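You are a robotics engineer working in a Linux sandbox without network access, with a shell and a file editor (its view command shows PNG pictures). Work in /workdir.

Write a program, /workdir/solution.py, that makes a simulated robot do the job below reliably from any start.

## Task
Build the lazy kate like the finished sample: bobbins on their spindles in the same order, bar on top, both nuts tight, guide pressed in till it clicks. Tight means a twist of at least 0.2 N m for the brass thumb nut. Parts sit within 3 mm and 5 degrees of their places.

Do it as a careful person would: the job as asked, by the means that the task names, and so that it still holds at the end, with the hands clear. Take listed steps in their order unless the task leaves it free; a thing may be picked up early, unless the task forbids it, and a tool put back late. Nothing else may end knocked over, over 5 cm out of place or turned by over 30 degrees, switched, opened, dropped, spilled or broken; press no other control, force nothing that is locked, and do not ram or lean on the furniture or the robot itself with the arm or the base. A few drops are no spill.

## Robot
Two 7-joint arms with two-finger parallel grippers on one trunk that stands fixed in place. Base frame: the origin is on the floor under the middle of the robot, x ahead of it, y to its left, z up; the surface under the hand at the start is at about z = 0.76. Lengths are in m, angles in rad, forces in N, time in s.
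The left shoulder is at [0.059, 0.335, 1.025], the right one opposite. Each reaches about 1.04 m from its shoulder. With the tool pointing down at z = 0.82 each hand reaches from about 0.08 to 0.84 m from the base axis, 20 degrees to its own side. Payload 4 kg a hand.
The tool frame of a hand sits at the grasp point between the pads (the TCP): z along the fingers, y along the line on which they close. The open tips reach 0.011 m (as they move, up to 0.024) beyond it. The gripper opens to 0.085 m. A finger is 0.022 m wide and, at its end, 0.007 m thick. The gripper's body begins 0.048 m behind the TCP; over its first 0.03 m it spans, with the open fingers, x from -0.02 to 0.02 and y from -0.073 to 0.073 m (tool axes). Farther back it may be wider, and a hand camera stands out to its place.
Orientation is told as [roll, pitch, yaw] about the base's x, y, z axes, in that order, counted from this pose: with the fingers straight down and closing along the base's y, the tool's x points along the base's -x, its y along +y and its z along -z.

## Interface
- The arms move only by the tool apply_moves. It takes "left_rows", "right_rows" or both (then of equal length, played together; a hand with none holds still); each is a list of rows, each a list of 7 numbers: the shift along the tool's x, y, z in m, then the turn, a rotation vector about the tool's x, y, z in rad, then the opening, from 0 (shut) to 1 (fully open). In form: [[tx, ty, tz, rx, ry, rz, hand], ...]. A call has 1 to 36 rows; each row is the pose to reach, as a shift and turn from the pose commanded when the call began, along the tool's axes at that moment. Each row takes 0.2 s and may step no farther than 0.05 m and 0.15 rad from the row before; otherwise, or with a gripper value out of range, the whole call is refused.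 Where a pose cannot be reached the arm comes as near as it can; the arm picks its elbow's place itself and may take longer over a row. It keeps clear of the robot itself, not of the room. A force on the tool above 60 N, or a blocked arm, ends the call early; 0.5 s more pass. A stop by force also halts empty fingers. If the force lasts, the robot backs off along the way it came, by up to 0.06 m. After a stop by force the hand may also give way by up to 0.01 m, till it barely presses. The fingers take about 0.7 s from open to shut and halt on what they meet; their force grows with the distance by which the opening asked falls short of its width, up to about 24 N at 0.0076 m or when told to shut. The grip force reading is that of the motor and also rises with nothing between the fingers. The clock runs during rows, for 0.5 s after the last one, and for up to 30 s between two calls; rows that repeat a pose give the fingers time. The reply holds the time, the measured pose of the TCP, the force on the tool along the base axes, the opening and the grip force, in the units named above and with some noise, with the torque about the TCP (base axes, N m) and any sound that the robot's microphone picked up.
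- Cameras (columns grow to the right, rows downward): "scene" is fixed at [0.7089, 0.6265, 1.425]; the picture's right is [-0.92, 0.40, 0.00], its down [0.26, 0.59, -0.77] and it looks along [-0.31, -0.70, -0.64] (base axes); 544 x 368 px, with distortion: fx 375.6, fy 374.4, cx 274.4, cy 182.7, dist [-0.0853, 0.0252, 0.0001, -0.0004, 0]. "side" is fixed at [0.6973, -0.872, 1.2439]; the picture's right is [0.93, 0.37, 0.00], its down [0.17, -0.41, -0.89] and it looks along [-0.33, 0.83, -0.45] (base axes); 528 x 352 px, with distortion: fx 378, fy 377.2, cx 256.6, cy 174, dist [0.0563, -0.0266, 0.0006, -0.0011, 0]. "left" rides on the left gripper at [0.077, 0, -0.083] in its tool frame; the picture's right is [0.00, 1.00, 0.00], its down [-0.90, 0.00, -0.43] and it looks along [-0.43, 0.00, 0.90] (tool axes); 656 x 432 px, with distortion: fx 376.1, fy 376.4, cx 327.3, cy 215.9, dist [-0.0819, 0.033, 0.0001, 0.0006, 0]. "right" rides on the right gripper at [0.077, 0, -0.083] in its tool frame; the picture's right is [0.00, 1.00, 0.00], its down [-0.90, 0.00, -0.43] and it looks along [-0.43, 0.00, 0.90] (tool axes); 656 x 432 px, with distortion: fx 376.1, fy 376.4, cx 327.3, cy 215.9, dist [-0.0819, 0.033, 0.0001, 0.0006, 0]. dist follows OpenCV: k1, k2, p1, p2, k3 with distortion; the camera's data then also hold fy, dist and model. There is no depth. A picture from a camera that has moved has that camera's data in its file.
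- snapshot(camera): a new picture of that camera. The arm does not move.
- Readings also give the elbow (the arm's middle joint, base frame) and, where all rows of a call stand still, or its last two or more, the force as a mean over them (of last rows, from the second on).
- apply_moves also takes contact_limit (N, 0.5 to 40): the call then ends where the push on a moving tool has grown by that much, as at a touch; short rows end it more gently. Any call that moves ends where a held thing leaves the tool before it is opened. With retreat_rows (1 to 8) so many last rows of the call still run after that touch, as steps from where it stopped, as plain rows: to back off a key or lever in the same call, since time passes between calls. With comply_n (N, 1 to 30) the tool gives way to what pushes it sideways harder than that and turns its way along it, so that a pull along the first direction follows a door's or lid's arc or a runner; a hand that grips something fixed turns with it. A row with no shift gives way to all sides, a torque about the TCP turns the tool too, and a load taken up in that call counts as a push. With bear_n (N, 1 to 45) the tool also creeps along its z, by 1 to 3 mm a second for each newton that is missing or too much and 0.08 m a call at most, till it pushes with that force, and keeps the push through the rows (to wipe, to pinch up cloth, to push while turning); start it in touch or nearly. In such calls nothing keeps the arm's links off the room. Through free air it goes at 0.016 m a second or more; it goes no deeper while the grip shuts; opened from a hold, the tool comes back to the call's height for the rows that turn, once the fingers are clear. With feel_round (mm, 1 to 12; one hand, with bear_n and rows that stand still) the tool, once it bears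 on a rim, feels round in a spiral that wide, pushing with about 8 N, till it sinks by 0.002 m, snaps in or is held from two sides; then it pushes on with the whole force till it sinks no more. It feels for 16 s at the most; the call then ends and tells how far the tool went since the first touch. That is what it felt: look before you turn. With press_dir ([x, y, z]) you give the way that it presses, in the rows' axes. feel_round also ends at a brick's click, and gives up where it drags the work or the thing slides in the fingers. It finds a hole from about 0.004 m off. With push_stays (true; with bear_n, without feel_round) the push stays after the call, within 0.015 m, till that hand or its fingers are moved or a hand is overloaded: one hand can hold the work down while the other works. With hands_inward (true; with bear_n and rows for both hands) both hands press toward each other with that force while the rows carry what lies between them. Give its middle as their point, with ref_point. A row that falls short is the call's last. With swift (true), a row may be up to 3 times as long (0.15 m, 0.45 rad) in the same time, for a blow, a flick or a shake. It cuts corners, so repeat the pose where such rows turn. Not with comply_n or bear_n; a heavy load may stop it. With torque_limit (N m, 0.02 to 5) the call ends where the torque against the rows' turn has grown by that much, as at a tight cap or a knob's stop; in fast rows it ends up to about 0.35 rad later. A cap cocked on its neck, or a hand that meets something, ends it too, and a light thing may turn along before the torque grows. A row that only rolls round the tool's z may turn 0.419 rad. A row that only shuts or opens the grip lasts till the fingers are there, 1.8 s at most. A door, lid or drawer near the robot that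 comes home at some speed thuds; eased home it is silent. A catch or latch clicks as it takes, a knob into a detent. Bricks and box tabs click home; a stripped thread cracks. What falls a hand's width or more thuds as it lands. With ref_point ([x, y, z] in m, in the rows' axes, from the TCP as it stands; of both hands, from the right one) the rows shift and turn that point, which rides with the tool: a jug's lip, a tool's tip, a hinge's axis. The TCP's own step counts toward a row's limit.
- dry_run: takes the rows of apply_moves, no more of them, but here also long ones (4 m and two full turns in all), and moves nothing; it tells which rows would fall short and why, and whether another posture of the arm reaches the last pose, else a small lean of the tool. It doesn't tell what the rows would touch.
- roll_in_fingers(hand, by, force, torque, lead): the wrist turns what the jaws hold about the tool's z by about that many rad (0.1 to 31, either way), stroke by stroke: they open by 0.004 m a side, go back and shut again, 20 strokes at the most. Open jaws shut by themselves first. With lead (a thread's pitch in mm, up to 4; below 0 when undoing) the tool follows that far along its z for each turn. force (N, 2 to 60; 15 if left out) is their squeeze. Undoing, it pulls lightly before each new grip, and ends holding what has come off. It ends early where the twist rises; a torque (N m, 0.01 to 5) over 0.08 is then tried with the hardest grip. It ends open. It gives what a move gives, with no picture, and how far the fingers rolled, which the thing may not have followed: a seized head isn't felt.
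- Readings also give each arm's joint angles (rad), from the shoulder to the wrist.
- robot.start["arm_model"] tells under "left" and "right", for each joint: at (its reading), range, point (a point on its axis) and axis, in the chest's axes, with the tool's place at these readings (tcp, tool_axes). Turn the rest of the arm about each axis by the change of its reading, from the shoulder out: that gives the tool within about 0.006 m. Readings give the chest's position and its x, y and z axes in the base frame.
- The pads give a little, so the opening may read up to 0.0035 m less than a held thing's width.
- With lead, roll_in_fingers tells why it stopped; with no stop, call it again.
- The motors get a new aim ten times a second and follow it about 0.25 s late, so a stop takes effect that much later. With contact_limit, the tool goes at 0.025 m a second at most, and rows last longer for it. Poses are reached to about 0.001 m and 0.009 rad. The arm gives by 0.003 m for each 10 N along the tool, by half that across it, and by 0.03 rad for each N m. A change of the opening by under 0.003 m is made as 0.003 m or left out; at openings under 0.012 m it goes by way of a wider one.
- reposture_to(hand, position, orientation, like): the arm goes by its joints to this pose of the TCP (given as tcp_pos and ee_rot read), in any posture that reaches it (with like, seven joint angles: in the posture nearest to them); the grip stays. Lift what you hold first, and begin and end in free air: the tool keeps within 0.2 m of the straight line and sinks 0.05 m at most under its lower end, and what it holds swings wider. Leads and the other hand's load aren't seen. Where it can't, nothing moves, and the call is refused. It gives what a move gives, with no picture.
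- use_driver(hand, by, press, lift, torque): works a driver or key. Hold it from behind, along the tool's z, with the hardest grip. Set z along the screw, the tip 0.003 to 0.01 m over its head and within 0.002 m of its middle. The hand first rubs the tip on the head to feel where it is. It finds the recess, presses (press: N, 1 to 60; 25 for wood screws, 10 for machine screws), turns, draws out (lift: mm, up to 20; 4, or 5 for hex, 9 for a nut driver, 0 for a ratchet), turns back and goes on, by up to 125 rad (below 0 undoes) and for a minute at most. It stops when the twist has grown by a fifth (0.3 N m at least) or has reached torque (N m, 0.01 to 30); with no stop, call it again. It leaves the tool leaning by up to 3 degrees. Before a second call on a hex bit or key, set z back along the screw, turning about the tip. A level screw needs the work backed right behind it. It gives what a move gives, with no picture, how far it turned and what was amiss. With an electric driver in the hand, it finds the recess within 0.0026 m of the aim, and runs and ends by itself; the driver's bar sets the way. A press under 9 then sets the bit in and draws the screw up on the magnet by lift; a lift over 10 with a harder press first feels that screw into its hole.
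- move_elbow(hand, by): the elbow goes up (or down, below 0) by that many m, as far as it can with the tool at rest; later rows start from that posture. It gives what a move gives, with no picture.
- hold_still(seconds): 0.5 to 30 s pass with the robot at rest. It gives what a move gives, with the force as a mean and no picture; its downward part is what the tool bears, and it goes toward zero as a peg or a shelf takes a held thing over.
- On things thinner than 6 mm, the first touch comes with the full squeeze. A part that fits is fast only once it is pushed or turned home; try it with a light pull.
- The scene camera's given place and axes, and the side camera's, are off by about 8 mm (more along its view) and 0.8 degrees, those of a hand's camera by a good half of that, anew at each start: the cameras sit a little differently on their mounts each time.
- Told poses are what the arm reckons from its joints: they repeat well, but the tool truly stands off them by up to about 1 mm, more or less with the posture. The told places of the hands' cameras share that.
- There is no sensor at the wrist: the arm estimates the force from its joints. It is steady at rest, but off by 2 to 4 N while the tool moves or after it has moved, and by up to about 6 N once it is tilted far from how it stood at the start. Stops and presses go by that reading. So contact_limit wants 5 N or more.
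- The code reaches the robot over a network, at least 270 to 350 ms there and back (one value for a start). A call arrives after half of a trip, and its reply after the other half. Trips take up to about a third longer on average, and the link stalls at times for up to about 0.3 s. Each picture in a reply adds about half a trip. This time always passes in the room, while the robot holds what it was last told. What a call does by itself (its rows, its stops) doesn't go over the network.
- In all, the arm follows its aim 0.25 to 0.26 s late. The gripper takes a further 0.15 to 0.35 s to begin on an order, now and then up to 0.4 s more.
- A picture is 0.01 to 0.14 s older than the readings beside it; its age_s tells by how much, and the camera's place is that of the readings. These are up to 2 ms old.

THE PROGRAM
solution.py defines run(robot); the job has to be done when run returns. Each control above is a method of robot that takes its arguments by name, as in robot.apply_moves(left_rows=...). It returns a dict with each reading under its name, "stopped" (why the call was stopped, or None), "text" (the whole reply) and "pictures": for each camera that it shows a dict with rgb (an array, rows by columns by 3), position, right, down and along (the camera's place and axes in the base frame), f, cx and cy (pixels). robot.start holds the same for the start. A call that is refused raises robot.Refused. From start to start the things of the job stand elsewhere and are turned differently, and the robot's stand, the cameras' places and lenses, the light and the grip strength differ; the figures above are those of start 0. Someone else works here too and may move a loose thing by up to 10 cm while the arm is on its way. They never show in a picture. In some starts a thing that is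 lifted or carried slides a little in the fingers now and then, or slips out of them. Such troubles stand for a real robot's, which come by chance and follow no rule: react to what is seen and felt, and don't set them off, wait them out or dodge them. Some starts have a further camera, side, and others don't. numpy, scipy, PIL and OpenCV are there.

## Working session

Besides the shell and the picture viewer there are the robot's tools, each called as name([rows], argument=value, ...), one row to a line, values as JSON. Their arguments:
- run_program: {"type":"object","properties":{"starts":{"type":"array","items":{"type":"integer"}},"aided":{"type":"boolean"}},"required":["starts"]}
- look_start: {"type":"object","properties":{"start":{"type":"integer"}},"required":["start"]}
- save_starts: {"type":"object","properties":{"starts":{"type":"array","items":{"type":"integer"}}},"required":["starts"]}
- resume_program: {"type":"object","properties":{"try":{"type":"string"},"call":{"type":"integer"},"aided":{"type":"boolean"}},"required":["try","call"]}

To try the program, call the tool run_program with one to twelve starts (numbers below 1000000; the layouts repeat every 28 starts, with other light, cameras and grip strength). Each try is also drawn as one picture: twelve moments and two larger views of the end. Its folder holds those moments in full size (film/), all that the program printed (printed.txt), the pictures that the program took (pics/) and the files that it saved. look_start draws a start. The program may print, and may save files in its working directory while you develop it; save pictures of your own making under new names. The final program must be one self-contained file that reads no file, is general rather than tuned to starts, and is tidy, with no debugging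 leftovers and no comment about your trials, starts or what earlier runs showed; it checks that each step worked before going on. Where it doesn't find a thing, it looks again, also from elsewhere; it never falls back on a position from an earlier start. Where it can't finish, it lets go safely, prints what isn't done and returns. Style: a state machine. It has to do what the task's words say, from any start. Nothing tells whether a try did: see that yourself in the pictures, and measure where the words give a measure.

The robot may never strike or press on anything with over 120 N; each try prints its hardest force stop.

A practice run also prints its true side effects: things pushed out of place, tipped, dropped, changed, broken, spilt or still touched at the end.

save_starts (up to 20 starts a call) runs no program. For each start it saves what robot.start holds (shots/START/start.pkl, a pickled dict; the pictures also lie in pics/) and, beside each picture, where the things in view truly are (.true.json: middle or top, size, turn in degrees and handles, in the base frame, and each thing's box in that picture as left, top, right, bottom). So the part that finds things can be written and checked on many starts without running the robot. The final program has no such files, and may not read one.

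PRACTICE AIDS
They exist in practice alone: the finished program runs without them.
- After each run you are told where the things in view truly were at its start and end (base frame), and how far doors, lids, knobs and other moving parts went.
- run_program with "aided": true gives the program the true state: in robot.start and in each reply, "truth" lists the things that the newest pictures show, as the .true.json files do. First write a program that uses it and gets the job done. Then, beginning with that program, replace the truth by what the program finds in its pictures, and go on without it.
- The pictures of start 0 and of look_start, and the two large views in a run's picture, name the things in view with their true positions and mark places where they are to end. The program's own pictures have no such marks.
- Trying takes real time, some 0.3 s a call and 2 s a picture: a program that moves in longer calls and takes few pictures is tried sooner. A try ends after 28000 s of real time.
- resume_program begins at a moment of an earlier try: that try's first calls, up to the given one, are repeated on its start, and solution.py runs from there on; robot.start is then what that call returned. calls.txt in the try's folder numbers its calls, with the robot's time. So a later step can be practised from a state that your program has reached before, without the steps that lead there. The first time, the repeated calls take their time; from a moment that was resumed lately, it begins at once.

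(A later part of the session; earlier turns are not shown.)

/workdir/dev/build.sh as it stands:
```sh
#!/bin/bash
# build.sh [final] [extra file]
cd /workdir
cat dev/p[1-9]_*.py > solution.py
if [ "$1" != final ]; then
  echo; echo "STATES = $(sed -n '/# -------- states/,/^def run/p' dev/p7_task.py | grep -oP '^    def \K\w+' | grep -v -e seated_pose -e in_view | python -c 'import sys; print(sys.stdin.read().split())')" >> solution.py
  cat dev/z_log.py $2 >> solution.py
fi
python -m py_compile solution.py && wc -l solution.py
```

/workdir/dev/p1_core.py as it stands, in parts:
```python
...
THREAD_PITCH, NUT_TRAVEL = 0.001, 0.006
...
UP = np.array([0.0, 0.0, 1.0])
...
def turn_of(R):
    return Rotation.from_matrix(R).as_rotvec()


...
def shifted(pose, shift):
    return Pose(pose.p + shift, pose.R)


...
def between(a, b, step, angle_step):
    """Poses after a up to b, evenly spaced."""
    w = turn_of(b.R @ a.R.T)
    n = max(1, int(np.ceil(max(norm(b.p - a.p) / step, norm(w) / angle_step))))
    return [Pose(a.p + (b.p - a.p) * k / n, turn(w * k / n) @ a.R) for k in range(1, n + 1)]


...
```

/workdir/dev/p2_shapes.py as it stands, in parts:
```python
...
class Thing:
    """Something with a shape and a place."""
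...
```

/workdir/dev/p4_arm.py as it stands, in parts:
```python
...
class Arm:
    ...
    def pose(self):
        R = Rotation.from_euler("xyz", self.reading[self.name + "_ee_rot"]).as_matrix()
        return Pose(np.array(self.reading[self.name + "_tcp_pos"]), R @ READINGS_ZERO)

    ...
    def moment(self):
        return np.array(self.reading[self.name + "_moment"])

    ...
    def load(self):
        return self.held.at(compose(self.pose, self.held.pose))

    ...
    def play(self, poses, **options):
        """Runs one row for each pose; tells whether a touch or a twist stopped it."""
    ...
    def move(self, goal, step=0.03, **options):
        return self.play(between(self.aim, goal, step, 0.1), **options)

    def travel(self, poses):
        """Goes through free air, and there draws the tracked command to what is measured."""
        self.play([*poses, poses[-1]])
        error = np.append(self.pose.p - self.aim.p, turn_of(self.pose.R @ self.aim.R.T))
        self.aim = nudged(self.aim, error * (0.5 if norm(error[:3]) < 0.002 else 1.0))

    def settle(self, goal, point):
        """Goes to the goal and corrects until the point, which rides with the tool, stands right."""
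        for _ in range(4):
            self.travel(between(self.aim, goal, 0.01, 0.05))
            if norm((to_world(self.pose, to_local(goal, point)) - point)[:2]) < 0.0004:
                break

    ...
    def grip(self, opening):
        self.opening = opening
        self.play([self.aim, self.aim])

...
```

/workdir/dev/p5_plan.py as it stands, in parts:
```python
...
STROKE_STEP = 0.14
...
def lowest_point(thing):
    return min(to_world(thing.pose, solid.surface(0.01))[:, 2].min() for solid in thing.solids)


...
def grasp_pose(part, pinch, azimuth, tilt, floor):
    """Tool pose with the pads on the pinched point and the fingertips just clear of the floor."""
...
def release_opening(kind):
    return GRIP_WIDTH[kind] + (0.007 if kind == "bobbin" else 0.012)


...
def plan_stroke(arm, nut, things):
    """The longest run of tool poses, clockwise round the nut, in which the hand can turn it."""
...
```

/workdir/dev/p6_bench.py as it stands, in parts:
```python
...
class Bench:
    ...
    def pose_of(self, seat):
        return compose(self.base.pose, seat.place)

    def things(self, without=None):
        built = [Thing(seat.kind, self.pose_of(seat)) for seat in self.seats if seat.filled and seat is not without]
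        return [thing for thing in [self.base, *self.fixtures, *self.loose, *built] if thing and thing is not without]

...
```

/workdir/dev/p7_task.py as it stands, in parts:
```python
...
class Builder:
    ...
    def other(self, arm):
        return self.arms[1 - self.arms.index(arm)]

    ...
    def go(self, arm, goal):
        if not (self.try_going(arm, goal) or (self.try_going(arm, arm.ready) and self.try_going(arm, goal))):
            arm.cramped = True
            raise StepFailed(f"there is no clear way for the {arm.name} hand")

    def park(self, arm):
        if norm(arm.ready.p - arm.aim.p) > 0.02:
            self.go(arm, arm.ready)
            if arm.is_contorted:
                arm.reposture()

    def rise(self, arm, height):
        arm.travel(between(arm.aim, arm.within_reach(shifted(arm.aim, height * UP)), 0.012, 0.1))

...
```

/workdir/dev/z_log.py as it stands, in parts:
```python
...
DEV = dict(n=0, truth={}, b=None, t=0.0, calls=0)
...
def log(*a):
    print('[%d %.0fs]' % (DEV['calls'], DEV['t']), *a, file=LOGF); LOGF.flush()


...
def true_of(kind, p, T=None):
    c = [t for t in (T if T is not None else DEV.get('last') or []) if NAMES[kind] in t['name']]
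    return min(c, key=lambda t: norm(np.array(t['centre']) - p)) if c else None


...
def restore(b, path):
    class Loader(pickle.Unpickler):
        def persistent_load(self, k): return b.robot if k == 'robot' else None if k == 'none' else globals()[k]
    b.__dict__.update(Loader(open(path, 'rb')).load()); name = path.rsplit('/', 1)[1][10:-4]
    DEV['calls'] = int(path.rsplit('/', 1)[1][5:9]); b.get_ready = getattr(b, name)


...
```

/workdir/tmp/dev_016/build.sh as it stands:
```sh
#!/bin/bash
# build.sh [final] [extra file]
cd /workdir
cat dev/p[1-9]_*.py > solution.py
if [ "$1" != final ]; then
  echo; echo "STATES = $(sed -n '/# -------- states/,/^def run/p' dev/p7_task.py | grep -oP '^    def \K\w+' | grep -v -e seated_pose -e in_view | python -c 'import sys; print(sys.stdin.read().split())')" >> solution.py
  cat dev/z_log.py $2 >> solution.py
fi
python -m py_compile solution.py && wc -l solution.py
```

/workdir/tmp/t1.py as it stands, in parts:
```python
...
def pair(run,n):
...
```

```bash
cd /workdir; cut -c1-220 runs/020_start30/log.txt; cat runs/020_start30/printed.txt | head -30
```

```text
[0 0s] GET_READY right spindle
[4 20s] FIND_BASE right spindle
[12 34s] CALIBRATE right spindle
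[24 50s]    calib 4 share 0.92 [ 0.0001  0.0028  0.0055 -0.0144 -0.0024 -0.0009] err(0.7,0.5,0.0) tilt 0/0.1
[38 72s]    calib 4 share 0.91 [ 0.0003  0.0005 -0.0084 -0.0083  0.0004  0.0029] err(0.1,-0.5,0.0) tilt 0/0.1
[38 72s] SURVEY right spindle
[64 106s]     stock bas (0.8,-0.2,0.0) | sam (0.2,-0.4,0.0) | sta (1.4,0.7,0.3) | bob (1.7,0.3,-0.2) | bob (0.6,2.1,0.9) | bob (0.7,1.4,-0.2) | bar (-0.0,-1.3,-1.4) | spi (0.8,1.0,0.0) | spi (0.6,0.7,-0.3) | spi (1.9,0.4
[65 106s]    plan right spindle left cost 0.6 from [0.6988 0.367  0.84  ] tilt 0.50 az -0.52 -> -0.50
[68 124s]    pick spindle [18] share 0.97 n61 moved (0.0,-0.1,0.0) err(0.8,1.0,0.0) tilt 0/0.1
[82 151s]    held spindle [19, 20, 21] share 0.99 n93 moved (-0.0,0.7,2.1) rot [0.001, -0.0, 0.001] err(0.7,-0.1,1.7) tilt 0/0.2
[87 159s]    call left {'contact_limit': 7} p [0.7831, -0.0265, 0.9086] F [1.9, 0.7, -0.2] M [-0.02, 0.34, -0.28] w 0.01 stopped in row 5 (: the force on the tool changed   
[88 161s]    insert -> line_up left 65.4
[95 170s]    held spindle [22, 23, 24] share 0.99 n96 moved (0.3,0.0,0.2) rot [0.002, -0.001, 0.001] err(1.2,0.4,2.2) tilt 0/0.5
[100 178s]    call left {'contact_limit': 7} p [0.7834, -0.0269, 0.9095] F [2.2, -0.6, 1.4] M [-0.02, 0.36, -0.07] w 0.01 stopped in row 6 (: the force on the tool changed   
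[101 197s]    call left {'bear_n': 10, 'feel_round': 4} p [0.7828, -0.0263, 0.8913] F [2.3, 0.6, 8.4] M [-0.05, -0.05, -0.09] w 0.0096  TEXT t: 197.0
left_tcp_pos: [0.7828, -0.0263, 0.8913]
left_ee_rot: [0.005, 0.52, 2.65]
left_contact_force: [2.3, 0.6, 8.4]
left_mean force: [1.44, 0.61, 8.18]
left_moment: [-0.05, -0.05, -0.09]
left_gripper_width: 0.0096
left_grasp_force: 32.9
left_joint angles: [0.407, 0.998, -0.105, 0.881, 0.082, 0.745, 0.009]
left_elbow: [0.387, 0.1951, 1.2529]
right_tcp_pos: [0.6112, -0.0274, 0.9432]
right_ee_rot:   
[102 198s]    insert -> release left 0.5
[106 202s]    check spindle [25, 26] share 1.00 n75 moved (-0.4,0.1,-0.5) err(0.8,0.5,0.4) tilt 0/0.3
[106 202s] !! FAILED choose StepFailed('there is no clear way for the right hand')
[106 202s] RECOVER middle spindle
[109 218s]    reposture_to right {'hand': 'right'} p [0.44, -0.4497, 1.1] F [-3.0, 1.5, -1.2] M [-0.14, -0.36, 0.0] w 0.0852   
[109 218s] SURVEY middle spindle
[149 270s]     stock bas (0.8,0.1,0.0) | sam (0.9,-0.6,0.0) | sta (1.2,0.7,0.5) | bob (1.4,0.9,0.6) | bob (0.9,1.5,-0.3) | bob (0.8,1.7,-0.5) | bar (-0.2,-1.1,-0.7) | spi (0.7,1.1,0.4) | spi (0.6,1.7,0.3) | nut (1.5,-0.4
[150 270s]    plan middle spindle left cost 0.2 from [0.6966 0.2677 0.8403] tilt 0.50 az 0.52 -> -0.52
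[153 285s]    pick spindle [39] share 0.98 n61 moved (0.2,-0.8,0.0) err(0.8,0.9,0.3) tilt 0/0.3
[167 310s]    held spindle [40, 41, 42] share 1.00 n94 moved (-0.2,0.6,2.1) rot [-0.002, -0.008, -0.001] err(1.4,0.3,2.1) tilt 0/0.5
[171 317s]    insert -> release left 1.4
[175 321s]    check spindle [43, 44] share 0.95 n76 moved (-0.5,0.3,-0.2) err(0.7,0.8,0.4) tilt 0/0.0
[175 321s] !! FAILED choose StepFailed('there is no clear way for the right hand')
[175 321s] RECOVER left spindle
[178 337s]    reposture_to right {'hand': 'right'} p [0.4403, -0.4498, 1.1003] F [-2.1, 1.8, -1.4] M [-0.25, -0.31, -0.08] w 0.0852   
[178 337s] SURVEY left spindle
[193 362s]    reposture_to left {'hand': 'left'} p [0.4401, 0.4496, 1.1] F [0.2, 0.4, 0.3] M [-0.12, 0.04, -0.03] w 0.0852   
[219 395s]     stock bas (0.8,-0.0,0.0) | sam (0.5,-0.3,0.0) | sta (1.3,0.1,0.3) | bob (0.4,1.0,-0.1) | bob (1.1,0.4,-0.6) | bob (0.8,1.3,-0.1) | bar (-0.3,-0.9,-1.0) | spi (1.2,1.0,-0.3) | nut (1.2,-0.4,-0.2) | nut (0.8
[220 395s]    plan left spindle left cost 0.9 from [0.6982 0.317  0.8397] tilt 0.50 az 0.00 -> 0.26
[223 410s]    pick spindle [57] share 1.00 n62 moved (-0.1,-0.4,0.0) err(1.1,0.6,-0.3) tilt 0/0.3
[234 427s]    dry right row 16: the arm would meet the other arm; short by 0.016 m and 0.017 rad; another posture 
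[240 442s]    held spindle [58, 59, 60] share 1.00 n75 moved (-0.5,0.2,2.0) rot [0.002, -0.008, 0.001] err(0.7,0.3,1.8) tilt 0/0.5
[243 448s]    call left {'contact_limit': 7} p [0.7832, 0.1073, 0.9082] F [1.1, -1.8, 0.9] M [0.45, 0.44, 0.23] w 0.01 stopped in row 6 (: the force on the tool changed   
[244 466s]    call left {'bear_n': 10, 'feel_round': 4} p [0.7841, 0.1071, 0.891] F [-0.4, 1.8, 8.4] M [0.4, 0.04, -0.02] w 0.01  TEXT t: 466.4
left_tcp_pos: [0.7841, 0.1071, 0.891]
left_ee_rot: [0.005, 0.513, -2.89]
left_contact_force: [-0.4, 1.8, 8.4]
left_mean force: [-0.56, 0.91, 8.66]
left_moment: [0.4, 0.04, -0.02]
left_gripper_width: 0.01
left_grasp_force: 32.8
left_joint angles: [0.559, 0.946, 0.332, 1.011, 0.054, 0.796, -0.698]
left_elbow: [0.3531, 0.153, 1.269]
right_tcp_pos: [0.617, 0.1531, 0.9419]
right_ee_rot: [0.002  
[245 467s]    insert -> release left 0.5
[249 472s]    check spindle [61, 62] share 0.92 n74 moved (0.4,1.5,0.3) err(0.4,1.0,0.8) tilt 2/1.5
[249 472s] !! FAILED choose StepFailed('there is no clear way for the right hand')
[249 472s] RECOVER right bobbin
[252 490s]    reposture_to right {'hand': 'right'} p [0.4398, -0.4498, 1.1] F [-0.6, 0.6, -1.5] M [-0.13, -0.06, 0.11] w 0.0852   
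[252 490s] SURVEY right bobbin
[292 542s]     stock bas (1.0,-0.1,0.0) | sam (0.5,-0.6,0.0) | sta (1.3,0.6,0.4) | bob (1.6,0.0,-0.0) | bob (1.2,1.3,-0.3) | bob (1.1,1.4,-0.3) | bar (0.5,-1.0,-0.9) | nut (1.5,-0.4,-0.2) | nut (0.9,0.0,-0.0) | gui (1.2,
[293 542s]    plan right bobbin left cost 2.1 from [0.6166 0.303  0.809 ] tilt 0.62 az 0.52 -> -0.94
[296 557s]    pick bobbin [75] share 1.00 n70 moved (-0.5,0.0,0.0) err(1.1,0.1,-0.0) tilt 0/0.0
[306 576s]    line_up base [76] share 0.37 n17 moved (0.2,0.4,-0.0) err(1.2,0.3,0.0) tilt 0/0.2
[306 576s]    line_up base [76] share 0.40 n17 moved (0.2,0.4,-0.0) err(1.2,0.4,0.0) tilt 0/0.2
[312 585s]    held bobbin [76, 77, 78] share 0.88 n158 moved (1.2,1.1,-1.4) rot [-0.001, 0.004, -0.001] err(1.4,0.8,-0.7) tilt 0/0.5
[314 594s]    insert -> release left 28.9
[318 598s]    check bobbin [79, 80] share 0.79 n57 moved (-0.7,-0.9,1.3) err(1.2,0.6,1.7) tilt 0/0.3
[321 605s]    plan middle bobbin left cost 1.6 from [0.6082 0.4083 0.8087] tilt 0.50 az 0.26 -> -0.91
[324 611s]    pick bobbin [81] share 0.95 n78 moved (0.1,-0.6,0.1) err(1.3,0.7,-0.2) tilt 0/0.0
[337 636s]    held bobbin [82, 83, 84] share 0.97 n116 moved (0.3,1.5,0.9) rot [0.002, 0.002, 0.001] err(0.7,0.6,0.5) tilt 0/0.2
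[339 645s]    insert -> release left 14.7
[343 649s]    check bobbin [85, 86] share 0.87 n47 moved (0.5,0.5,0.1) err(0.7,0.8,1.4) tilt 0/0.7
[346 656s]    plan left bobbin left cost 2.1 from [0.6861 0.4934 0.8087] tilt 0.50 az 0.26 -> -0.97
[349 662s]    pick bobbin [87] share 0.99 n78 moved (-0.7,-1.2,0.1) err(0.4,0.2,-0.2) tilt 0/0.1
[364 690s]    held bobbin [88, 89, 90] share 0.94 n127 moved (0.2,-0.1,1.9) rot [-0.005, 0.004, -0.003] err(0.8,-0.2,1.1) tilt 0/0.5
[369 701s]    insert -> release left 45.1
[373 705s]    check bobbin [91, 92] share 0.93 n67 moved (0.2,-0.4,-1.0) err(2.2,0.8,1.0) tilt 0/0.1
[376 726s]    reposture_to right {'hand': 'right'} p [0.4404, -0.4497, 1.1006] F [-2.5, 0.9, -2.0] M [-0.29, -0.37, 0.05] w 0.0852   
[377 726s]    plan top bar left cost 7.4 from [ 0.6245 -0.299   0.7661] tilt 0.95 az -1.30 -> -1.68
[380 732s]    pick bar [93] share 0.88 n137 moved (1.4,0.6,0.2) err(1.8,-0.4,-0.7) tilt 0/0.1
[388 748s]    line_up base [94] share 0.77 n39 moved (-0.1,1.2,-0.4) err(0.6,1.3,0.0) tilt 0/0.2
[388 748s]    line_up base [94] share 0.77 n39 moved (-0.1,1.1,-0.4) err(0.6,1.3,0.0) tilt 0/0.2
[394 758s]    held bar [94, 95, 96] share 0.79 n378 moved (0.7,1.0,1.7) rot [-0.011, -0.005, 0.003] err(1.5,1.3,1.2) tilt 5/4.2
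[399 766s]    insert -> release left 0.2
[402 770s]    check base [97] share 0.53 n158 moved (-0.0,0.4,-0.1) err(0.6,0.6,0.0) tilt 0/0.2
[402 770s]    check base [97] share 0.53 n158 moved (-0.0,0.4,-0.1) err(0.6,0.6,0.0) tilt 0/0.2
[403 770s]    check base [98] share 0.40 n351 moved (-0.9,-1.2,-2.0) err(-0.2,-0.9,0.0) tilt 0/0.3
[403 770s]    check base [98] share 0.40 n351 moved (-0.9,-1.2,-2.0) err(-0.2,-0.9,0.0) tilt 0/0.3
[403 770s]    check bar [97, 98] share 0.75 n222 moved (-0.4,-0.2,-1.4) err(0.5,-0.1,0.1) tilt 0/0.4
[406 787s]    reposture_to right {'hand': 'right'} p [0.4401, -0.4499, 1.1] F [-0.7, 1.2, -3.0] M [-0.22, -0.12, 0.07] w 0.0852   
[409 793s]    plan right nut right cost 0.7 from [0.6249 0.076  0.768 ] tilt 0.50 az 0.79 -> 0.38
[412 800s]    pick nut [99] share 1.00 n131 moved (-0.9,-0.4,0.0) err(0.1,-0.4,-0.0) tilt 0/0.1
[428 829s]    held nut [100, 101, 102] share 0.87 n167 moved (-0.3,0.3,-0.6) rot [-0.004, -0.003, -0.002] err(-0.3,0.2,-0.4) tilt 1/0.6
[431 834s]    call right {'contact_limit': 7} p [0.7809, -0.0784, 0.9463] F [-0.9, 0.6, -1.9] M [0.06, -0.21, 0.33] w 0.0264 stopped in row 5 (): the force on the tool changed  
[431 834s]    insert -> release left -0.6
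[435 838s]    check nut [103, 104] share 1.00 n222 moved (0.3,0.0,0.7) err(0.4,-0.7,-0.0) tilt 0/0.4
[435 838s] FASTEN right nut
[438 856s]    reposture_to left {'hand': 'left'} p [0.4403, 0.4504, 1.0994] F [0.0, -1.0, 1.2] M [-0.08, 0.05, 0.06] w 0.0852   
[536 1102s]    call right {'torque_limit': 0.35} p [0.7808, -0.0791, 0.9396] F [-1.2, 2.8, -1.8] M [-0.22, -0.23, -0.2] w 0.026 stopped in row 5 (): the torque grew by the amount  
[600 1271s]    call right {'torque_limit': 0.35} p [0.7829, -0.0774, 0.9393] F [-0.5, 1.7, -2.0] M [0.1, -0.25, 0.06] w 0.0268 stopped in row 4 (): the torque grew by the amount  
[674 1472s] !! FAILED fasten StepFailed('the nut does not get tight')
[674 1472s] RECOVER right nut
[675 1475s] SURVEY right nut
[713 1522s]     stock bas (1.2,-0.0,0.0) | sam (0.1,-0.4,0.0) | sta (1.6,0.5,0.2) | nut (0.9,-0.3,-0.0) | gui (1.0,0.3,-2.2) [0, 0, 0]
[713 1522s] FASTEN right nut
[736 1582s]    call right {'torque_limit': 0.35} p [0.7815, -0.0795, 0.9427] F [-1.6, -1.2, -1.6] M [-0.24, -0.27, 0.07] w 0.026 stopped in row 3 (): the torque grew by the amount  
[744 1603s]    call right {'torque_limit': 0.35} p [0.7781, -0.075, 0.9422] F [-2.4, 1.2, -2.9] M [-0.17, -0.74, 0.09] w 0.0264 stopped in row 11 d): the torque grew by the amoun  
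[756 1634s]    call right {'torque_limit': 0.35} p [0.7785, -0.0755, 0.942] F [-2.1, 0.2, -2.8] M [-0.3, -0.63, 0.14] w 0.026 stopped in row 10 d): the torque grew by the amoun  
[764 1653s]    call right {'torque_limit': 0.35} p [0.7804, -0.0796, 0.9415] F [-2.8, 0.3, -1.6] M [0.07, -0.28, 0.12] w 0.0264 stopped in row 4 (): the torque grew by the amount  
[824 1808s]    call right {'torque_limit': 0.35} p [0.7802, -0.0788, 0.938] F [0.6, 0.7, -2.4] M [0.32, -0.11, 0.18] w 0.0268 stopped in row 5 (): the torque grew by the amount  
[832 1826s]    call right {'torque_limit': 0.35} p [0.7804, -0.0803, 0.9379] F [-3.0, 0.5, -2.0] M [-0.01, -0.47, 0.15] w 0.026 stopped in row 3 (): the torque grew by the amount  
[836 1832s]    call right {'torque_limit': 0.35} p [0.7815, -0.0784, 0.9381] F [-1.4, 0.8, -2.0] M [0.05, -0.3, -0.05] w 0.0268 stopped in row 5 (): the torque grew by the amount  
[841 1842s]    plan left nut left cost 0.6 from [ 0.6659 -0.0783  0.768 ] tilt 0.35 az -0.26 -> -0.34
[844 1850s]    pick nut [117] share 0.92 n146 moved (0.4,0.5,0.1) err(1.3,0.2,0.1) tilt 0/0.1
[857 1876s]    held nut [118, 119, 120] share 0.91 n170 moved (-0.3,-0.3,0.1) rot [-0.003, 0.014, -0.001] err(0.2,-0.2,-0.3) tilt 1/0.7
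[860 1880s]    call left {'contact_limit': 7} p [0.7843, 0.1561, 0.9535] F [0.7, -0.1, 2.0] M [0.1, 0.28, 0.1] w 0.0264 stopped in row 5 (: the force on the tool changed   
[861 1882s]    insert -> line_up left 23.4
[868 1892s]    held nut [121, 122, 123] share 0.96 n164 moved (-0.1,-0.1,-0.3) rot [-0.0, -0.008, -0.0] err(0.4,-0.6,0.8) tilt 1/0.4
[871 1896s]    insert -> release left -0.3
[875 1900s]    check nut [124, 125] share 1.00 n238 moved (-0.6,-0.4,-0.0) err(1.3,0.5,-0.2) tilt 0/0.8
[875 1900s] FASTEN left nut
[878 1918s]    reposture_to right {'hand': 'right'} p [0.44, -0.4496, 1.0998] F [-2.7, 1.6, -3.2] M [-0.34, -0.76, 0.03] w 0.0852   
[1008 2276s]    call left {'torque_limit': 0.35} p [0.7838, 0.1542, 0.9391] F [2.8, -0.2, 0.8] M [-0.08, 0.02, 0.12] w 0.0264 stopped in row 6 (: the torque grew by the amount   
[1016 2294s]    call left {'torque_limit': 0.35} p [0.7821, 0.1521, 0.9398] F [0.1, 0.4, 1.1] M [0.1, 0.08, 0.16] w 0.0264 stopped in row 2 (: the torque grew by the amount   
[1020 2299s]    call left {'torque_limit': 0.35} p [0.782, 0.1518, 0.9401] F [-0.1, 0.0, 1.7] M [0.29, 0.01, 0.25] w 0.0264 stopped in row 2 (: the torque grew by the amount   
[1023 2303s]    plan thread guide left cost 0.9 from [0.618  0.1483 0.7858] tilt 0.50 az -0.26 -> -0.31
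[1026 2310s]    pick guide [126] share 0.97 n67 moved (-0.1,0.3,-0.0) err(0.9,0.6,-2.2) tilt 0/0.9
[1039 2333s]    held guide [127, 128, 129] share 0.70 n84 moved (1.4,0.3,2.9) rot [-0.004, -0.019, -0.002] err(2.3,1.2,0.2) tilt 1/0.9
[1044 2341s]    insert -> press left 3.8
[1044 2341s] PRESS thread guide
[1045 2345s]    call left {'bear_n': 30} p [0.724, 0.0405, 0.8173] F [-11.9, 3.9, 29.8] M [0.24, 0.36, 0.33] w 0.0188  snap 
[1048 2350s]    check base [130] share 0.54 n84 moved (0.2,-0.0,-0.4) err(1.0,0.9,0.0) tilt 0/0.1
[1048 2350s]    check base [130] share 0.54 n84 moved (0.3,0.0,-0.2) err(1.1,0.9,0.0) tilt 0/0.2
[1049 2350s]    check guide [130, 131] share 0.89 n63 moved (-1.5,0.3,-2.5) err(-0.1,1.4,-1.8) tilt 0/2.7
[1049 2350s] FINISH thread guide
[1053 2362s] END []
middle spindle: there is no clear way for the right hand
left spindle: there is no clear way for the right hand
right bobbin: there is no clear way for the right hand
right nut: the nut does not get tight
The lazy kate is built.
..........
```

View /workdir/runs/020_start30/film.png

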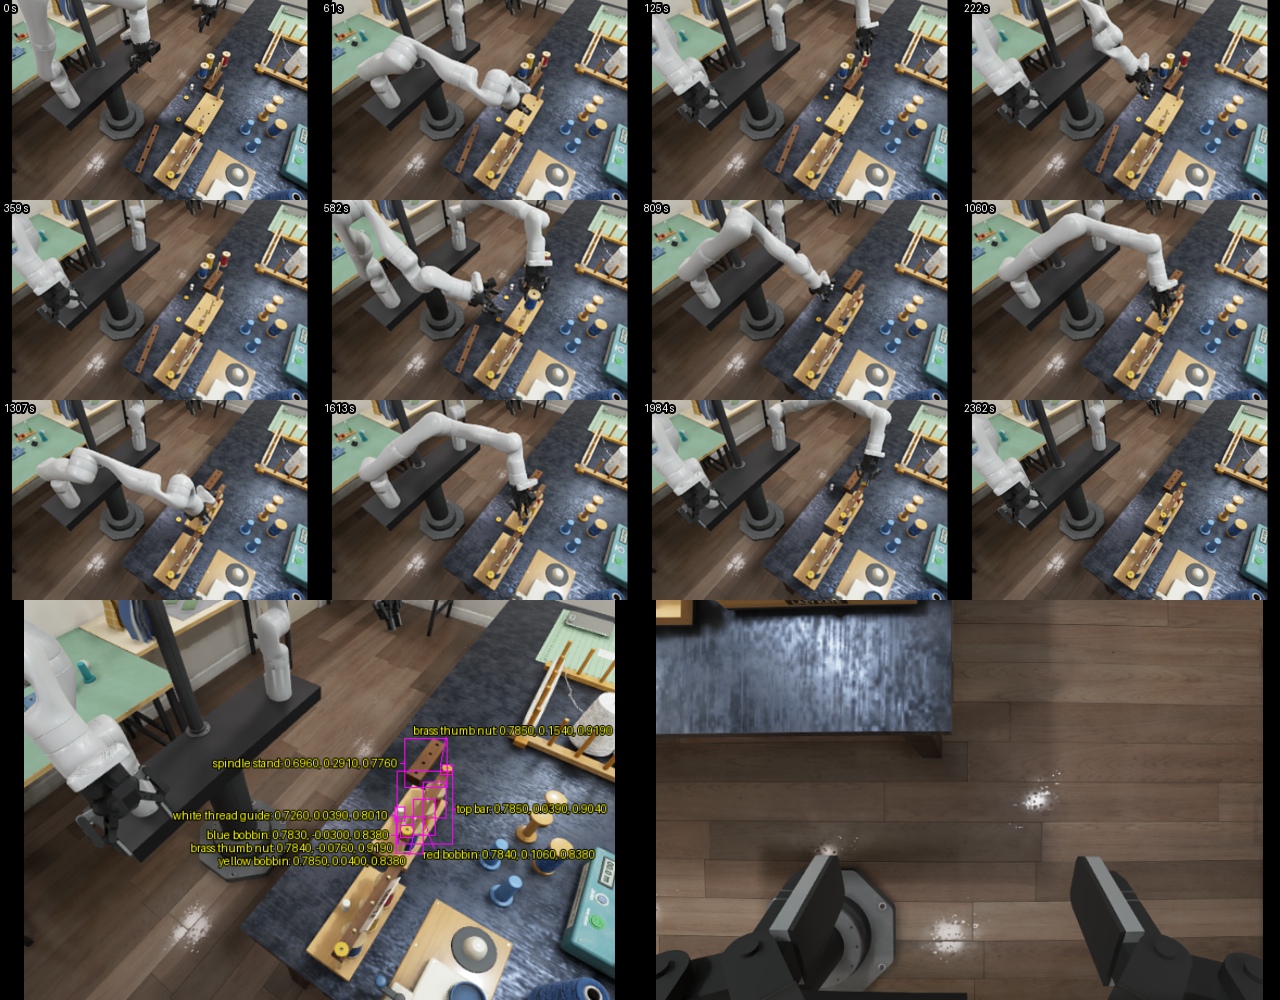

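```bash
cd /workdir; grep -n -A200 'plan right nut' runs/020_start0/log.txt | cut -c1-200 | grep '^[0-9]*.\[' | head -60; ls runs/020_start0 | grep -v -e snap; head -5 runs/020_start0/calls.txt; sed -n 440,446p runs/020_start0/calls.txt | cut -c1-200
```

```text
53:[306 607s]    plan right nut right cost 0.4 from [ 0.4623 -0.038   0.7683] tilt 0.35 az 0.26 -> 0.64
54-[309 614s]    pick nut [72] share 0.92 n147 moved (0.6,-0.2,0.1) err(0.9,-0.2,0.4) tilt 0/0.1
55-[322 638s]    held nut [73, 74, 75] share 0.84 n139 moved (-0.5,0.3,-0.0) rot [0.002, -0.043, 0.001] err(0.7,-0.1,0.4) tilt 0/2.2
56-[327 646s]    insert -> release left 0.4
57-[331 650s]    check nut [76, 77] share 0.99 n236 moved (-0.1,0.1,0.2) err(1.0,0.2,0.2) tilt 0/0.5
58-[331 650s] FASTEN right nut
59-[341 671s]    call right {'torque_limit': 0.35} p [0.633, -0.1768, 0.9461] F [-1.0, 0.6, -1.2] M [-0.12, -0.1, 0.11] w 0.0267 stopped in row 7 (): the torque grew by the amount  
60-[349 694s]    call right {'torque_limit': 0.35} p [0.6332, -0.1768, 0.9453] F [-2.5, 1.4, -1.1] M [-0.17, -0.54, 0.09] w 0.0267 stopped in row 7 (): the torque grew by the amount  
61-[361 730s]    call right {'torque_limit': 0.35} p [0.6332, -0.1769, 0.944] F [-1.4, 1.4, -1.4] M [-0.19, -0.17, 0.02] w 0.0267 stopped in row 7 (): the torque grew by the amount  
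62-[401 867s]    call right {'torque_limit': 0.35} p [0.6338, -0.1738, 0.9396] F [-1.8, 0.1, -0.6] M [-0.27, -0.22, -0.05] w 0.0264 stopped in row 17 d): the torque grew by the amoun  
63-[405 881s]    call right {'torque_limit': 0.35} p [0.634, -0.1737, 0.9399] F [-0.5, 0.2, 0.0] M [-0.26, -0.18, -0.03] w 0.0261 stopped in row 18 d): the torque grew by the amoun  
64-[410 891s]    plan left nut left cost 0.4 from [ 0.513  -0.1779  0.7683] tilt 0.35 az -0.26 -> -0.65
65-[413 899s]    pick nut [78] share 0.91 n146 moved (-1.0,0.0,0.2) err(-1.0,0.2,0.4) tilt 0/0.0
66-[419 911s]    call left {} p [0.509, -0.1761, 0.8351] F [0.6, -0.3, -1.1] M [0.1, 0.0, 0.08] w 0.0 stopped in row 5 (: the held thing left the tool;   
67-[419 911s] !! FAILED pick Dropped('the nut slipped out of the fingers')
68-[419 911s] RECOVER left nut
69-[421 915s] SURVEY left nut
70-[461 967s]     stock bas (-0.3,0.4,0.0) | sam (0.7,0.3,0.0) | sta (-0.2,1.2,0.4) | nut (0.5,0.4,0.2) | gui (-0.3,0.9,-0.7) [0, 0, 0]
71-[462 967s]    plan left nut left cost 0.4 from [ 0.5115 -0.1776  0.7682] tilt 0.35 az -0.52 -> -0.67
72-[465 981s]    pick nut [91] share 0.90 n146 moved (-1.0,-0.2,0.2) err(-0.5,0.2,0.4) tilt 0/0.0
73-[481 1009s]    held nut [92, 93, 94] share 0.94 n171 moved (-0.6,0.1,0.4) rot [0.002, -0.038, 0.001] err(-1.0,0.1,1.2) tilt 0/2.6
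74-[486 1016s]    call left {'contact_limit': 7} p [0.6317, 0.0583, 0.9524] F [-0.4, 0.3, -1.1] M [0.09, 0.12, 0.17] w 0.0267 stopped in row 5 (: the force on the tool changed   
75-[487 1019s]    call left {'bear_n': 10, 'feel_round': 4} p [0.6307, 0.0577, 0.9457] F [1.3, 0.1, 0.1] M [-0.01, 0.27, 0.16] w 0.0267 stopped in row 10 ): it sank and bears again, or i TEXT t: 1019.
87-[488 1020s]    insert -> release left 0.3
88-[492 1024s]    check nut [95, 96] share 0.97 n188 moved (-0.9,-0.2,1.4) err(-1.3,0.0,1.0) tilt 0/0.4
89-[492 1024s] FASTEN left nut
90-[555 1229s]    call left {'torque_limit': 0.35} p [0.6331, 0.0563, 0.9401] F [0.5, -0.5, -0.5] M [-0.14, 0.04, 0.2] w 0.0267 stopped in row 13 ): the torque grew by the amount  
91-[559 1238s]    call left {'torque_limit': 0.35} p [0.6333, 0.0533, 0.9391] F [-0.3, -0.3, -1.3] M [0.1, 0.01, 0.19] w 0.0264 stopped in row 3 (: the torque grew by the amount   
92-[564 1250s]    plan thread guide right cost 0.9 from [0.5637 0.2229 0.7873] tilt 0.50 az 0.79 -> 0.50
93-[567 1259s]    pick guide [97] share 0.85 n74 moved (0.9,-0.1,-0.0) err(0.6,0.8,-0.8) tilt 0/0.8
94-[577 1279s]    line_up base [98] share 0.49 n73 moved (0.1,0.1,0.3) err(-0.8,0.2,0.0) tilt 0/0.2
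95-[577 1279s]    line_up base [98] share 0.45 n73 moved (0.9,-0.1,1.0) err(0.1,-0.2,0.0) tilt 0/0.1
96-[583 1290s]    held guide [98, 99, 100] share 0.81 n115 moved (-1.6,-0.2,0.8) rot [0.001, -0.018, 0.001] err(-0.3,0.5,-0.3) tilt 1/1.4
97-[588 1298s]    call right {'contact_limit': 7} p [0.575, -0.0613, 0.8338] F [-0.6, 2.8, -0.3] M [-0.41, -0.02, -0.39] w 0.0189 stopped in row 5 (): the force on the tool changed  
98-[589 1300s]    insert -> line_up left 31.8
99-[590 1300s]    line_up base [101] share 0.42 n73 moved (0.4,0.6,0.5) err(-0.4,0.6,0.0) tilt 0/0.1
100-[590 1300s]    line_up base [101] share 0.42 n73 moved (1.0,0.3,1.2) err(0.1,0.2,0.0) tilt 0/0.2
101-[596 1309s]    held guide [101, 102, 103] share 0.75 n106 moved (0.9,0.0,0.6) rot [-0.002, -0.006, -0.001] err(-0.9,0.3,0.6) tilt 0/0.5
102-[601 1317s]    insert -> press left 1.9
103-[601 1317s] PRESS thread guide
104-[602 1321s]    call right {'bear_n': 30} p [0.5755, -0.0608, 0.8152] F [-7.9, -3.9, 29.5] M [-0.47, 0.03, -0.22] w 0.0189  snap 
105-[605 1325s]    check base [104] share 0.40 n107 moved (0.6,0.6,0.6) err(-0.3,0.7,0.0) tilt 0/0.1
106-[605 1325s]    check base [104] share 0.46 n107 moved (1.1,0.7,0.9) err(0.2,0.6,0.0) tilt 0/0.1
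107-[606 1325s]    check guide [104, 105] share 0.74 n127 moved (-0.5,0.3,-1.3) err(-0.8,0.3,-1.0) tilt 0/0.8
108-[606 1325s] FINISH thread guide
109-[610 1339s] END []
calls.txt
film
film.png
log.txt
pics
printed.txt
solution.py
state0064_choose.pkl
state0077_line_up.pkl
state0086_insert.pkl
state0105_choose.pkl
state0115_line_up.pkl
state0125_insert.pkl
state0144_choose.pkl
state0159_line_up.pkl
state0170_insert.pkl
state0190_choose.pkl
state0203_line_up.pkl
state0211_insert.pkl
state0216_choose.pkl
state0229_line_up.pkl
state0237_insert.pkl
state0242_choose.pkl
state0255_line_up.pkl
state0264_insert.pkl
state0269_choose.pkl
state0285_line_up.pkl
state0296_insert.pkl
state0301_choose.pkl
state0315_line_up.pkl
state0326_insert.pkl
state0331_choose.pkl
state0331_fasten.pkl
state0407_choose.pkl
state0419_recover.pkl
state0461_choose.pkl
state0474_line_up.pkl
state0485_insert.pkl
state0492_choose.pkl
state0492_fasten.pkl
state0561_choose.pkl
state0576_line_up.pkl
state0587_insert.pkl
state0589_line_up.pkl
state0600_insert.pkl
state0601_press.pkl
state0606_choose.pkl
1 0.9 s apply_moves
2 8.3 s reposture_to
3 9.8 s apply_moves
4 16.5 s reposture_to
5 16.9 s dry_run
440 942.8 s apply_moves
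441 943.2 s snapshot
442 943.7 s dry_run
443 946.2 s apply_moves
444 946.5 s snapshot
445 947.1 s dry_run
446 949.6 s apply_moves
```

```bash
cd /workdir; cat > tmp/x3.py <<'EOF'
def prepare(b):
    restore(b, '/workdir/runs/020_start0/state0331_fasten.pkl')
    def exp():
        self = b; DEV['state'] = 'exp'
        bench, seat = self.bench, self.seat
        nut = Thing("nut", shifted(bench.pose_of(seat), -NUT_TRAVEL * UP))
        self.arm, stroke = max([(arm, plan_stroke(arm, nut, bench.things(seat))) for arm in self.arms], key=lambda pair: len(pair[1]))
        arm, height = self.arm, NUT_TRAVEL
        self.park(self.other(arm))
        arm.opening = release_opening("nut")
        self.go(arm, shifted(stroke[0], 0.04 * UP))
        arm.settle(shifted(stroke[0], (height + 0.02) * UP), nut.pose.p)
        arm.move(shifted(stroke[0], height * UP), 0.01)
        turned = 0.0
        def still(s):
            arm.reading = self.robot.hold_still(seconds=s); return arm.moment[2]
        log('stroke', len(stroke))
        for i in range(24):
            if i == 16: stroke = stroke[:8]
            if i == 20: stroke = stroke[:5]
            m0 = arm.moment[2]
            arm.grip(0.0); m1 = arm.moment[2]; g = arm.reading[arm.name + '_grasp_force']
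            heights = np.maximum(height - np.arange(len(stroke)) * STROKE_STEP * THREAD_PITCH / (2 * np.pi), 0.0)
            arm.play([shifted(pose, z * UP) for pose, z in zip(stroke, heights)][1:])
            if i == 0: log(arm.reading['text'])
            a = arm.moment[2]; F = arm.force; lag = turn_of(arm.pose.R @ arm.aim.R.T)[2]
            more = [still(0.5), still(2)] if i % 2 else []
            if i == 1: log(arm.reading['text'])
            turned += STROKE_STEP * (len(stroke) - 1); height = heights[-1]
            arm.grip(release_opening("nut")); c = arm.moment[2]; lag2 = turn_of(arm.pose.R @ arm.aim.R.T)[2]
            if i == 0: log(arm.reading['text'])
            log(i, 'turned %.1f' % turned, 'g', g, 'before', m0, m1, 'end', a, *more, 'open', c, 'twist %.2f' % (a - c), 'lag %.4f %.4f' % (lag, lag2), 'F', F, arm.force)
            arm.travel([shifted(pose, height * UP) for pose in stroke[::-1]])
        self.rise(arm, 0.06)
        return None
    b.get_ready = exp
EOF
dev/build.sh dev tmp/x3.py
```

```text
1653 solution.py
```

resume_program(try="020_start0", call=331, aided=true)

```text
start 0: the program ran to its end; ended at 1001 s after 127 calls; force stops 0; side effects: none; picture: runs/021_start0/film.png
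truly, at the start (base frame, m): wooden spindle middle [0.628, 0.303, 0.84], turned -73.0 degrees; red bobbin middle [0.496, 0.077, 0.809], turned 10.0 degrees; wooden spindle middle [0.642, 0.255, 0.84], turned -73.0 degrees; yellow bobbin middle [0.484, 0.208, 0.809], turned -56.0 degrees; wooden spindle middle [0.657, 0.207, 0.84], turned -73.0 degrees; blue bobbin middle [0.468, 0.305, 0.809], turned -171.0 degrees; top bar middle [0.484, -0.348, 0.767], turned -90.0 degrees; brass thumb nut middle [0.513, -0.178, 0.768], turned -10.0 degrees; brass thumb nut middle [0.462, -0.038, 0.768], turned -155.0 degrees; white thread guide middle [0.564, 0.222, 0.788], turned -47.0 degrees; lazy kate base middle [0.613, -0.06, 0.842], turned -90.0 degrees; finished sample kate middle [0.633, -0.365, 0.854], turned -90.0 degrees; spindle stand middle [0.65, 0.231, 0.776], turned -73.0 degrees
truly, at the end (base frame, m): wooden spindle middle [0.635, -0.128, 0.843], turned -75.0 degrees; red bobbin middle [0.635, 0.009, 0.838], turned 14.0 degrees; wooden spindle middle [0.635, -0.06, 0.843], turned -75.0 degrees; yellow bobbin middle [0.636, -0.06, 0.838], turned -62.0 degrees; wooden spindle middle [0.635, 0.008, 0.843], turned -49.0 degrees; blue bobbin middle [0.635, -0.128, 0.838], turned -167.0 degrees; top bar middle [0.636, -0.06, 0.904], turned -90.0 degrees; brass thumb nut middle [0.513, -0.178, 0.768], turned -10.0 degrees; brass thumb nut middle [0.635, -0.175, 0.919], turned -175.0 degrees; white thread guide middle [0.564, 0.222, 0.788], turned -47.0 degrees; lazy kate base middle [0.614, -0.06, 0.842], turned -90.0 degrees; finished sample kate middle [0.633, -0.365, 0.854], turned -90.0 degrees; ball winder core middle [0.84, -0.03, 0.807], turned -90.0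 degrees; ball winder core middle [0.9, -0.11, 0.807], turned -90.0 degrees; ball winder crank middle [0.76, -0.47, 0.823], turned to 0.0 degrees (shut 0.0, open 360.0); ball winder chuck middle [0.91, -0.398, 0.811], turned to 0.0 degrees (shut 0.0, open 360.0)
truly, parts that move: ball winder crank turns from 0 (shut) to 360 (open) degrees: 0 at the start, 0 to 0 on the way, 0 at the end; ball winder chuck turns from 0 (shut) to 360 (open) degrees: 0 at the start, 0 to 0 on the way, 0 at the end
Not done: right nut, left nut, thread guide
..........
```

```bash
cd /workdir; cut -c1-230 runs/021_start0/log.txt | grep -v -e '^left' -e elbow -e joint -e chest
```

```text
[337 664s] stroke 21
[339 670s] t: 670.3
right_tcp_pos: [0.6341, -0.1734, 0.9449]
right_ee_rot: [0.0, 0.248, 2.011]
right_contact_force: [-2.6, -1.9, 0.2]
right_moment: [-0.06, -0.15, 0.17]
right_gripper_width: 0.0267
right_grasp_force: 24.1
[340 672s] t: 672.0
right_tcp_pos: [0.6348, -0.1723, 0.945]
right_ee_rot: [0.002, 0.248, 2.011]
right_contact_force: [-1.4, 1.2, -0.5]
right_mean force: [-1.65, 0.2, -0.42]
right_moment: [-0.21, -0.34, 0.11]
right_gripper_width: 0.0393
right_grasp_force: 0.1
[340 672s] 0 turned 2.8 g 23.2 before 0.2 0.21 end 0.17 open 0.11 twist 0.06 lag -0.0016 -0.0021 F [-2.6 -1.9  0.2] [-1.4  1.2 -0.5]
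[345 688s] t: 688.3
right_tcp_pos: [0.6343, -0.173, 0.9444]
right_ee_rot: [0.003, 0.246, 2.016]
right_contact_force: [-5.9, 0.6, 0.1]
right_mean force: [-5.87, 0.56, 0.08]
right_moment: [-0.29, -0.42, -0.14]
right_gripper_width: 0.0261
right_grasp_force: 24.0
[346 690s] 1 turned 5.6 g 23.7 before 0.05 0.01 end -0.13 -0.13 -0.14 open -0.08 twist -0.05 lag 0.0029 0.0026 F [-6.1  0.4  0. ] [-2.4  1.8 -0.3]
[350 704s] 2 turned 8.4 g 24.1 before -0.04 -0.04 end -0.19 open -0.21 twist 0.02 lag -0.0014 -0.0041 F [-4.4 -3.3  1.9] [-1.2 -0.1  1.4]
[356 722s] 3 turned 11.2 g 23.6 before -0.07 -0.01 end -0.11 -0.1 -0.1 open -0.12 twist 0.01 lag -0.0059 -0.0106 F [-7.2 -0.5 -0.3] [-1.8  0.  -1.6]
[360 735s] 4 turned 14.0 g 23.8 before -0.08 -0.03 end -0.09 open -0.06 twist -0.03 lag 0.0004 -0.0014 F [-3.8  0.9  0.6] [-0.7  1.5  0.3]
[366 753s] 5 turned 16.8 g 23.5 before -0.12 -0.03 end 0.02 0.0 0.0 open 0.08 twist -0.06 lag -0.0041 0.0006 F [-4.   0.7 -0.9] [-1.3  1.2 -0.4]
[370 766s] 6 turned 19.6 g 24.1 before -0.08 -0.11 end -0.01 open -0.1 twist 0.09 lag -0.0021 -0.0024 F [-6.2  2.2  2.1] [-2.6  3.1  1.7]
[376 784s] 7 turned 22.4 g 24.0 before 0.01 0.0 end 0.01 0.0 0.01 open -0.02 twist 0.03 lag -0.0041 -0.0026 F [-3.2  1.   0.4] [-1.8  0.5 -0.4]
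[380 798s] 8 turned 25.2 g 23.9 before 0.02 -0.01 end 0.0 open 0.0 twist 0.00 lag -0.0011 -0.0011 F [-3.9  0.  -0.9] [-0.5  0.6 -1.2]
[386 816s] 9 turned 28.0 g 23.7 before -0.04 -0.07 end -0.11 -0.09 -0.1 open -0.11 twist 0.00 lag 0.0001 0.0001 F [-4.6 -0.2  0.5] [-0.7  1.3 -0.1]
[390 830s] 10 turned 30.8 g 24.1 before -0.05 -0.08 end -0.09 open -0.09 twist 0.00 lag -0.0029 -0.0034 F [-4.3 -1.3 -0.5] [-0.3 -0.1 -0.7]
[396 848s] 11 turned 33.6 g 23.5 before -0.13 -0.09 end -0.13 -0.14 -0.12 open -0.13 twist 0.00 lag -0.0036 -0.0036 F [-4.6  0.   0.9] [-0.9  0.5  0.4]
[400 862s] 12 turned 36.4 g 24.0 before -0.01 -0.02 end 0.0 open -0.01 twist 0.01 lag -0.0019 0.0041 F [-3.7 -2.  -0.6] [-2.3 -0.4 -0.8]
[406 881s] 13 turned 39.2 g 24.2 before 0.07 0.12 end 0.21 0.07 0.08 open 0.0 twist 0.21 lag 0.0029 -0.0011 F [-3.2 -1.5  0.1] [-0.5  0.3 -0.7]
[410 894s] 14 turned 42.0 g 23.9 before 0.11 0.13 end -0.33 open -0.26 twist -0.07 lag -0.0021 -0.0001 F [-3.2 -0.7 -0.8] [-0.8  1.  -0.7]
[416 912s] 15 turned 44.8 g 24.0 before 0.02 -0.02 end -0.02 -0.13 -0.11 open 0.14 twist -0.16 lag -0.0044 0.0031 F [-2.4 -1.3 -0.9] [-1.4  0.2  0.5]
[420 923s] 16 turned 45.8 g 23.8 before -0.04 -0.05 end -0.07 open -0.18 twist 0.11 lag 0.0048 0.0028 F [-1.2  4.2 -1.1] [-1.3  1.  -0.3]
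[426 937s] 17 turned 46.8 g 24.1 before -0.19 -0.22 end -0.06 -0.14 -0.11 open -0.27 twist 0.21 lag 0.0035 0.0035 F [ 1.   1.  -1.2] [-0.1  0.2 -0.7]
[430 945s] 18 turned 47.7 g 23.1 before -0.06 -0.11 end -0.11 open -0.23 twist 0.12 lag 0.0038 0.0035 F [-2.3  3.2  1.3] [-1.6  1.9  0.8]
[436 958s] 19 turned 48.7 g 23.5 before -0.15 -0.14 end 0.08 -0.02 -0.09 open -0.15 twist 0.23 lag 0.0075 0.0040 F [-2.1  2.6 -0.5] [-1.   1.6 -0.4]
[440 967s] 20 turned 49.3 g 23.9 before -0.08 -0.04 end 0.19 open 0.02 twist 0.17 lag 0.0058 0.0023 F [-2.3  1.7  0.3] [-1.5  1.4 -0.2]
[446 978s] 21 turned 49.8 g 24.0 before -0.2 -0.22 end 0.01 0.02 0.02 open -0.11 twist 0.12 lag -0.0010 -0.0020 F [-2.3  2.9  0.2] [-0.2  0.1 -1.1]
[450 986s] 22 turned 50.4 g 24.3 before -0.01 -0.01 end 0.22 open 0.03 twist 0.19 lag 0.0008 0.0003 F [-2.7  0.9 -1.2] [-1.4 -0.2 -0.7]
[456 997s] 23 turned 51.0 g 24.0 before -0.18 -0.2 end 0.01 -0.09 -0.08 open -0.04 twist 0.05 lag 0.0023 0.0005 F [-2.6  1.6  0.2] [-1.1  1.7  0.6]
[458 1001s] END ['right nut', 'left nut', 'thread guide']
```

```bash
cd /workdir; python - <<'EOF'
import pickle
s=pickle.load(open('runs/020_start0/snap076_right_check.pkl','rb'))
print([t for t in s['truth'] if 'nut' in t['name']])
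EOF
cat > tmp/x4.py <<'EOF'
def prepare(b):
    restore(b, '/workdir/runs/020_start0/state0331_fasten.pkl')
    def exp():
        self = b; DEV['state'] = 'exp'
        bench, seat = self.bench, self.seat
        nut = Thing("nut", shifted(bench.pose_of(seat), -NUT_TRAVEL * UP))
        arm = self.arm
        self.park(self.other(arm))
        stroke = plan_stroke(arm, nut, bench.things(seat))
        arm.opening = release_opening("nut")
        top = grasp_pose(nut, nut.pose.p + 0.002 * UP, 0.3, 0.0, lowest_point(nut))
        self.go(arm, shifted(top, 0.04 * UP))
        arm.settle(shifted(top, 0.026 * UP), nut.pose.p)
        arm.move(shifted(top, 0.006 * UP), 0.01)
        def angle(what):
            T = self.robot.snapshot(camera=arm.name)['truth']
            t = true_of('nut', nut.pose.p, T)
            log(what, {k: v for k, v in t.items() if k not in ('name', 'box', 'size')})
        def roll(by, torque):
            arm.reading = self.robot.roll_in_fingers(hand=arm.name, by=by, torque=torque, lead=1.0, force=15)
            arm.aim = arm.pose; arm.opening = arm.width
            log('roll', by, torque, arm.pose.p, {k: v for k, v in arm.reading.items() if not k.startswith(('left', 'right', 'chest', 'text', 'pictures', 'truth'))}, arm.width)
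            angle('  after')
        angle('start')
        roll(31, 0.03); roll(12, 0.03); roll(3, 0.1); roll(3, 0.15); roll(3, 0.2)
        here = arm.pose
        self.rise(arm, 0.03)
        stroke = stroke[8:14]
        arm.opening = release_opening("nut")
        arm.settle(shifted(stroke[0], 0.02 * UP), nut.pose.p)
        arm.move(stroke[0], 0.01)
        for i in range(3):
            arm.grip(0.0); st = arm.play(stroke[1:], **({'torque_limit': 0.2} if i == 0 else {})); a = arm.moment[2]
            arm.grip(release_opening("nut")); angle('tilted twist %.2f' % (a - arm.moment[2]))
            arm.travel(between(arm.aim, stroke[0], 0.01, 0.14))
        self.rise(arm, 0.03)
        arm.settle(shifted(top, 0.02 * UP), nut.pose.p)
        arm.move(top, 0.01)
        roll(3, 0.25); roll(3, 0.3); roll(3, 0.5)
        self.rise(arm, 0.06)
        return None
    b.get_ready = exp
EOF
dev/build.sh dev tmp/x4.py
```

```text
[{'name': 'brass thumb nut', 'centre': [0.513, -0.178, 0.768], 'size': [0.027, 0.027, 0.016], 'yaw': -10.0, 'tilt': 0, 'foot_top_z': [0.76, 0.776]}, {'name': 'brass thumb nut', 'centre': [0.635, -0.175, 0.925], 'size': [0.027, 0.027, 0.016], 'yaw': -146.0, 'tilt': 0, 'foot_top_z': [0.917, 0.933]}]

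1659 solution.py
```

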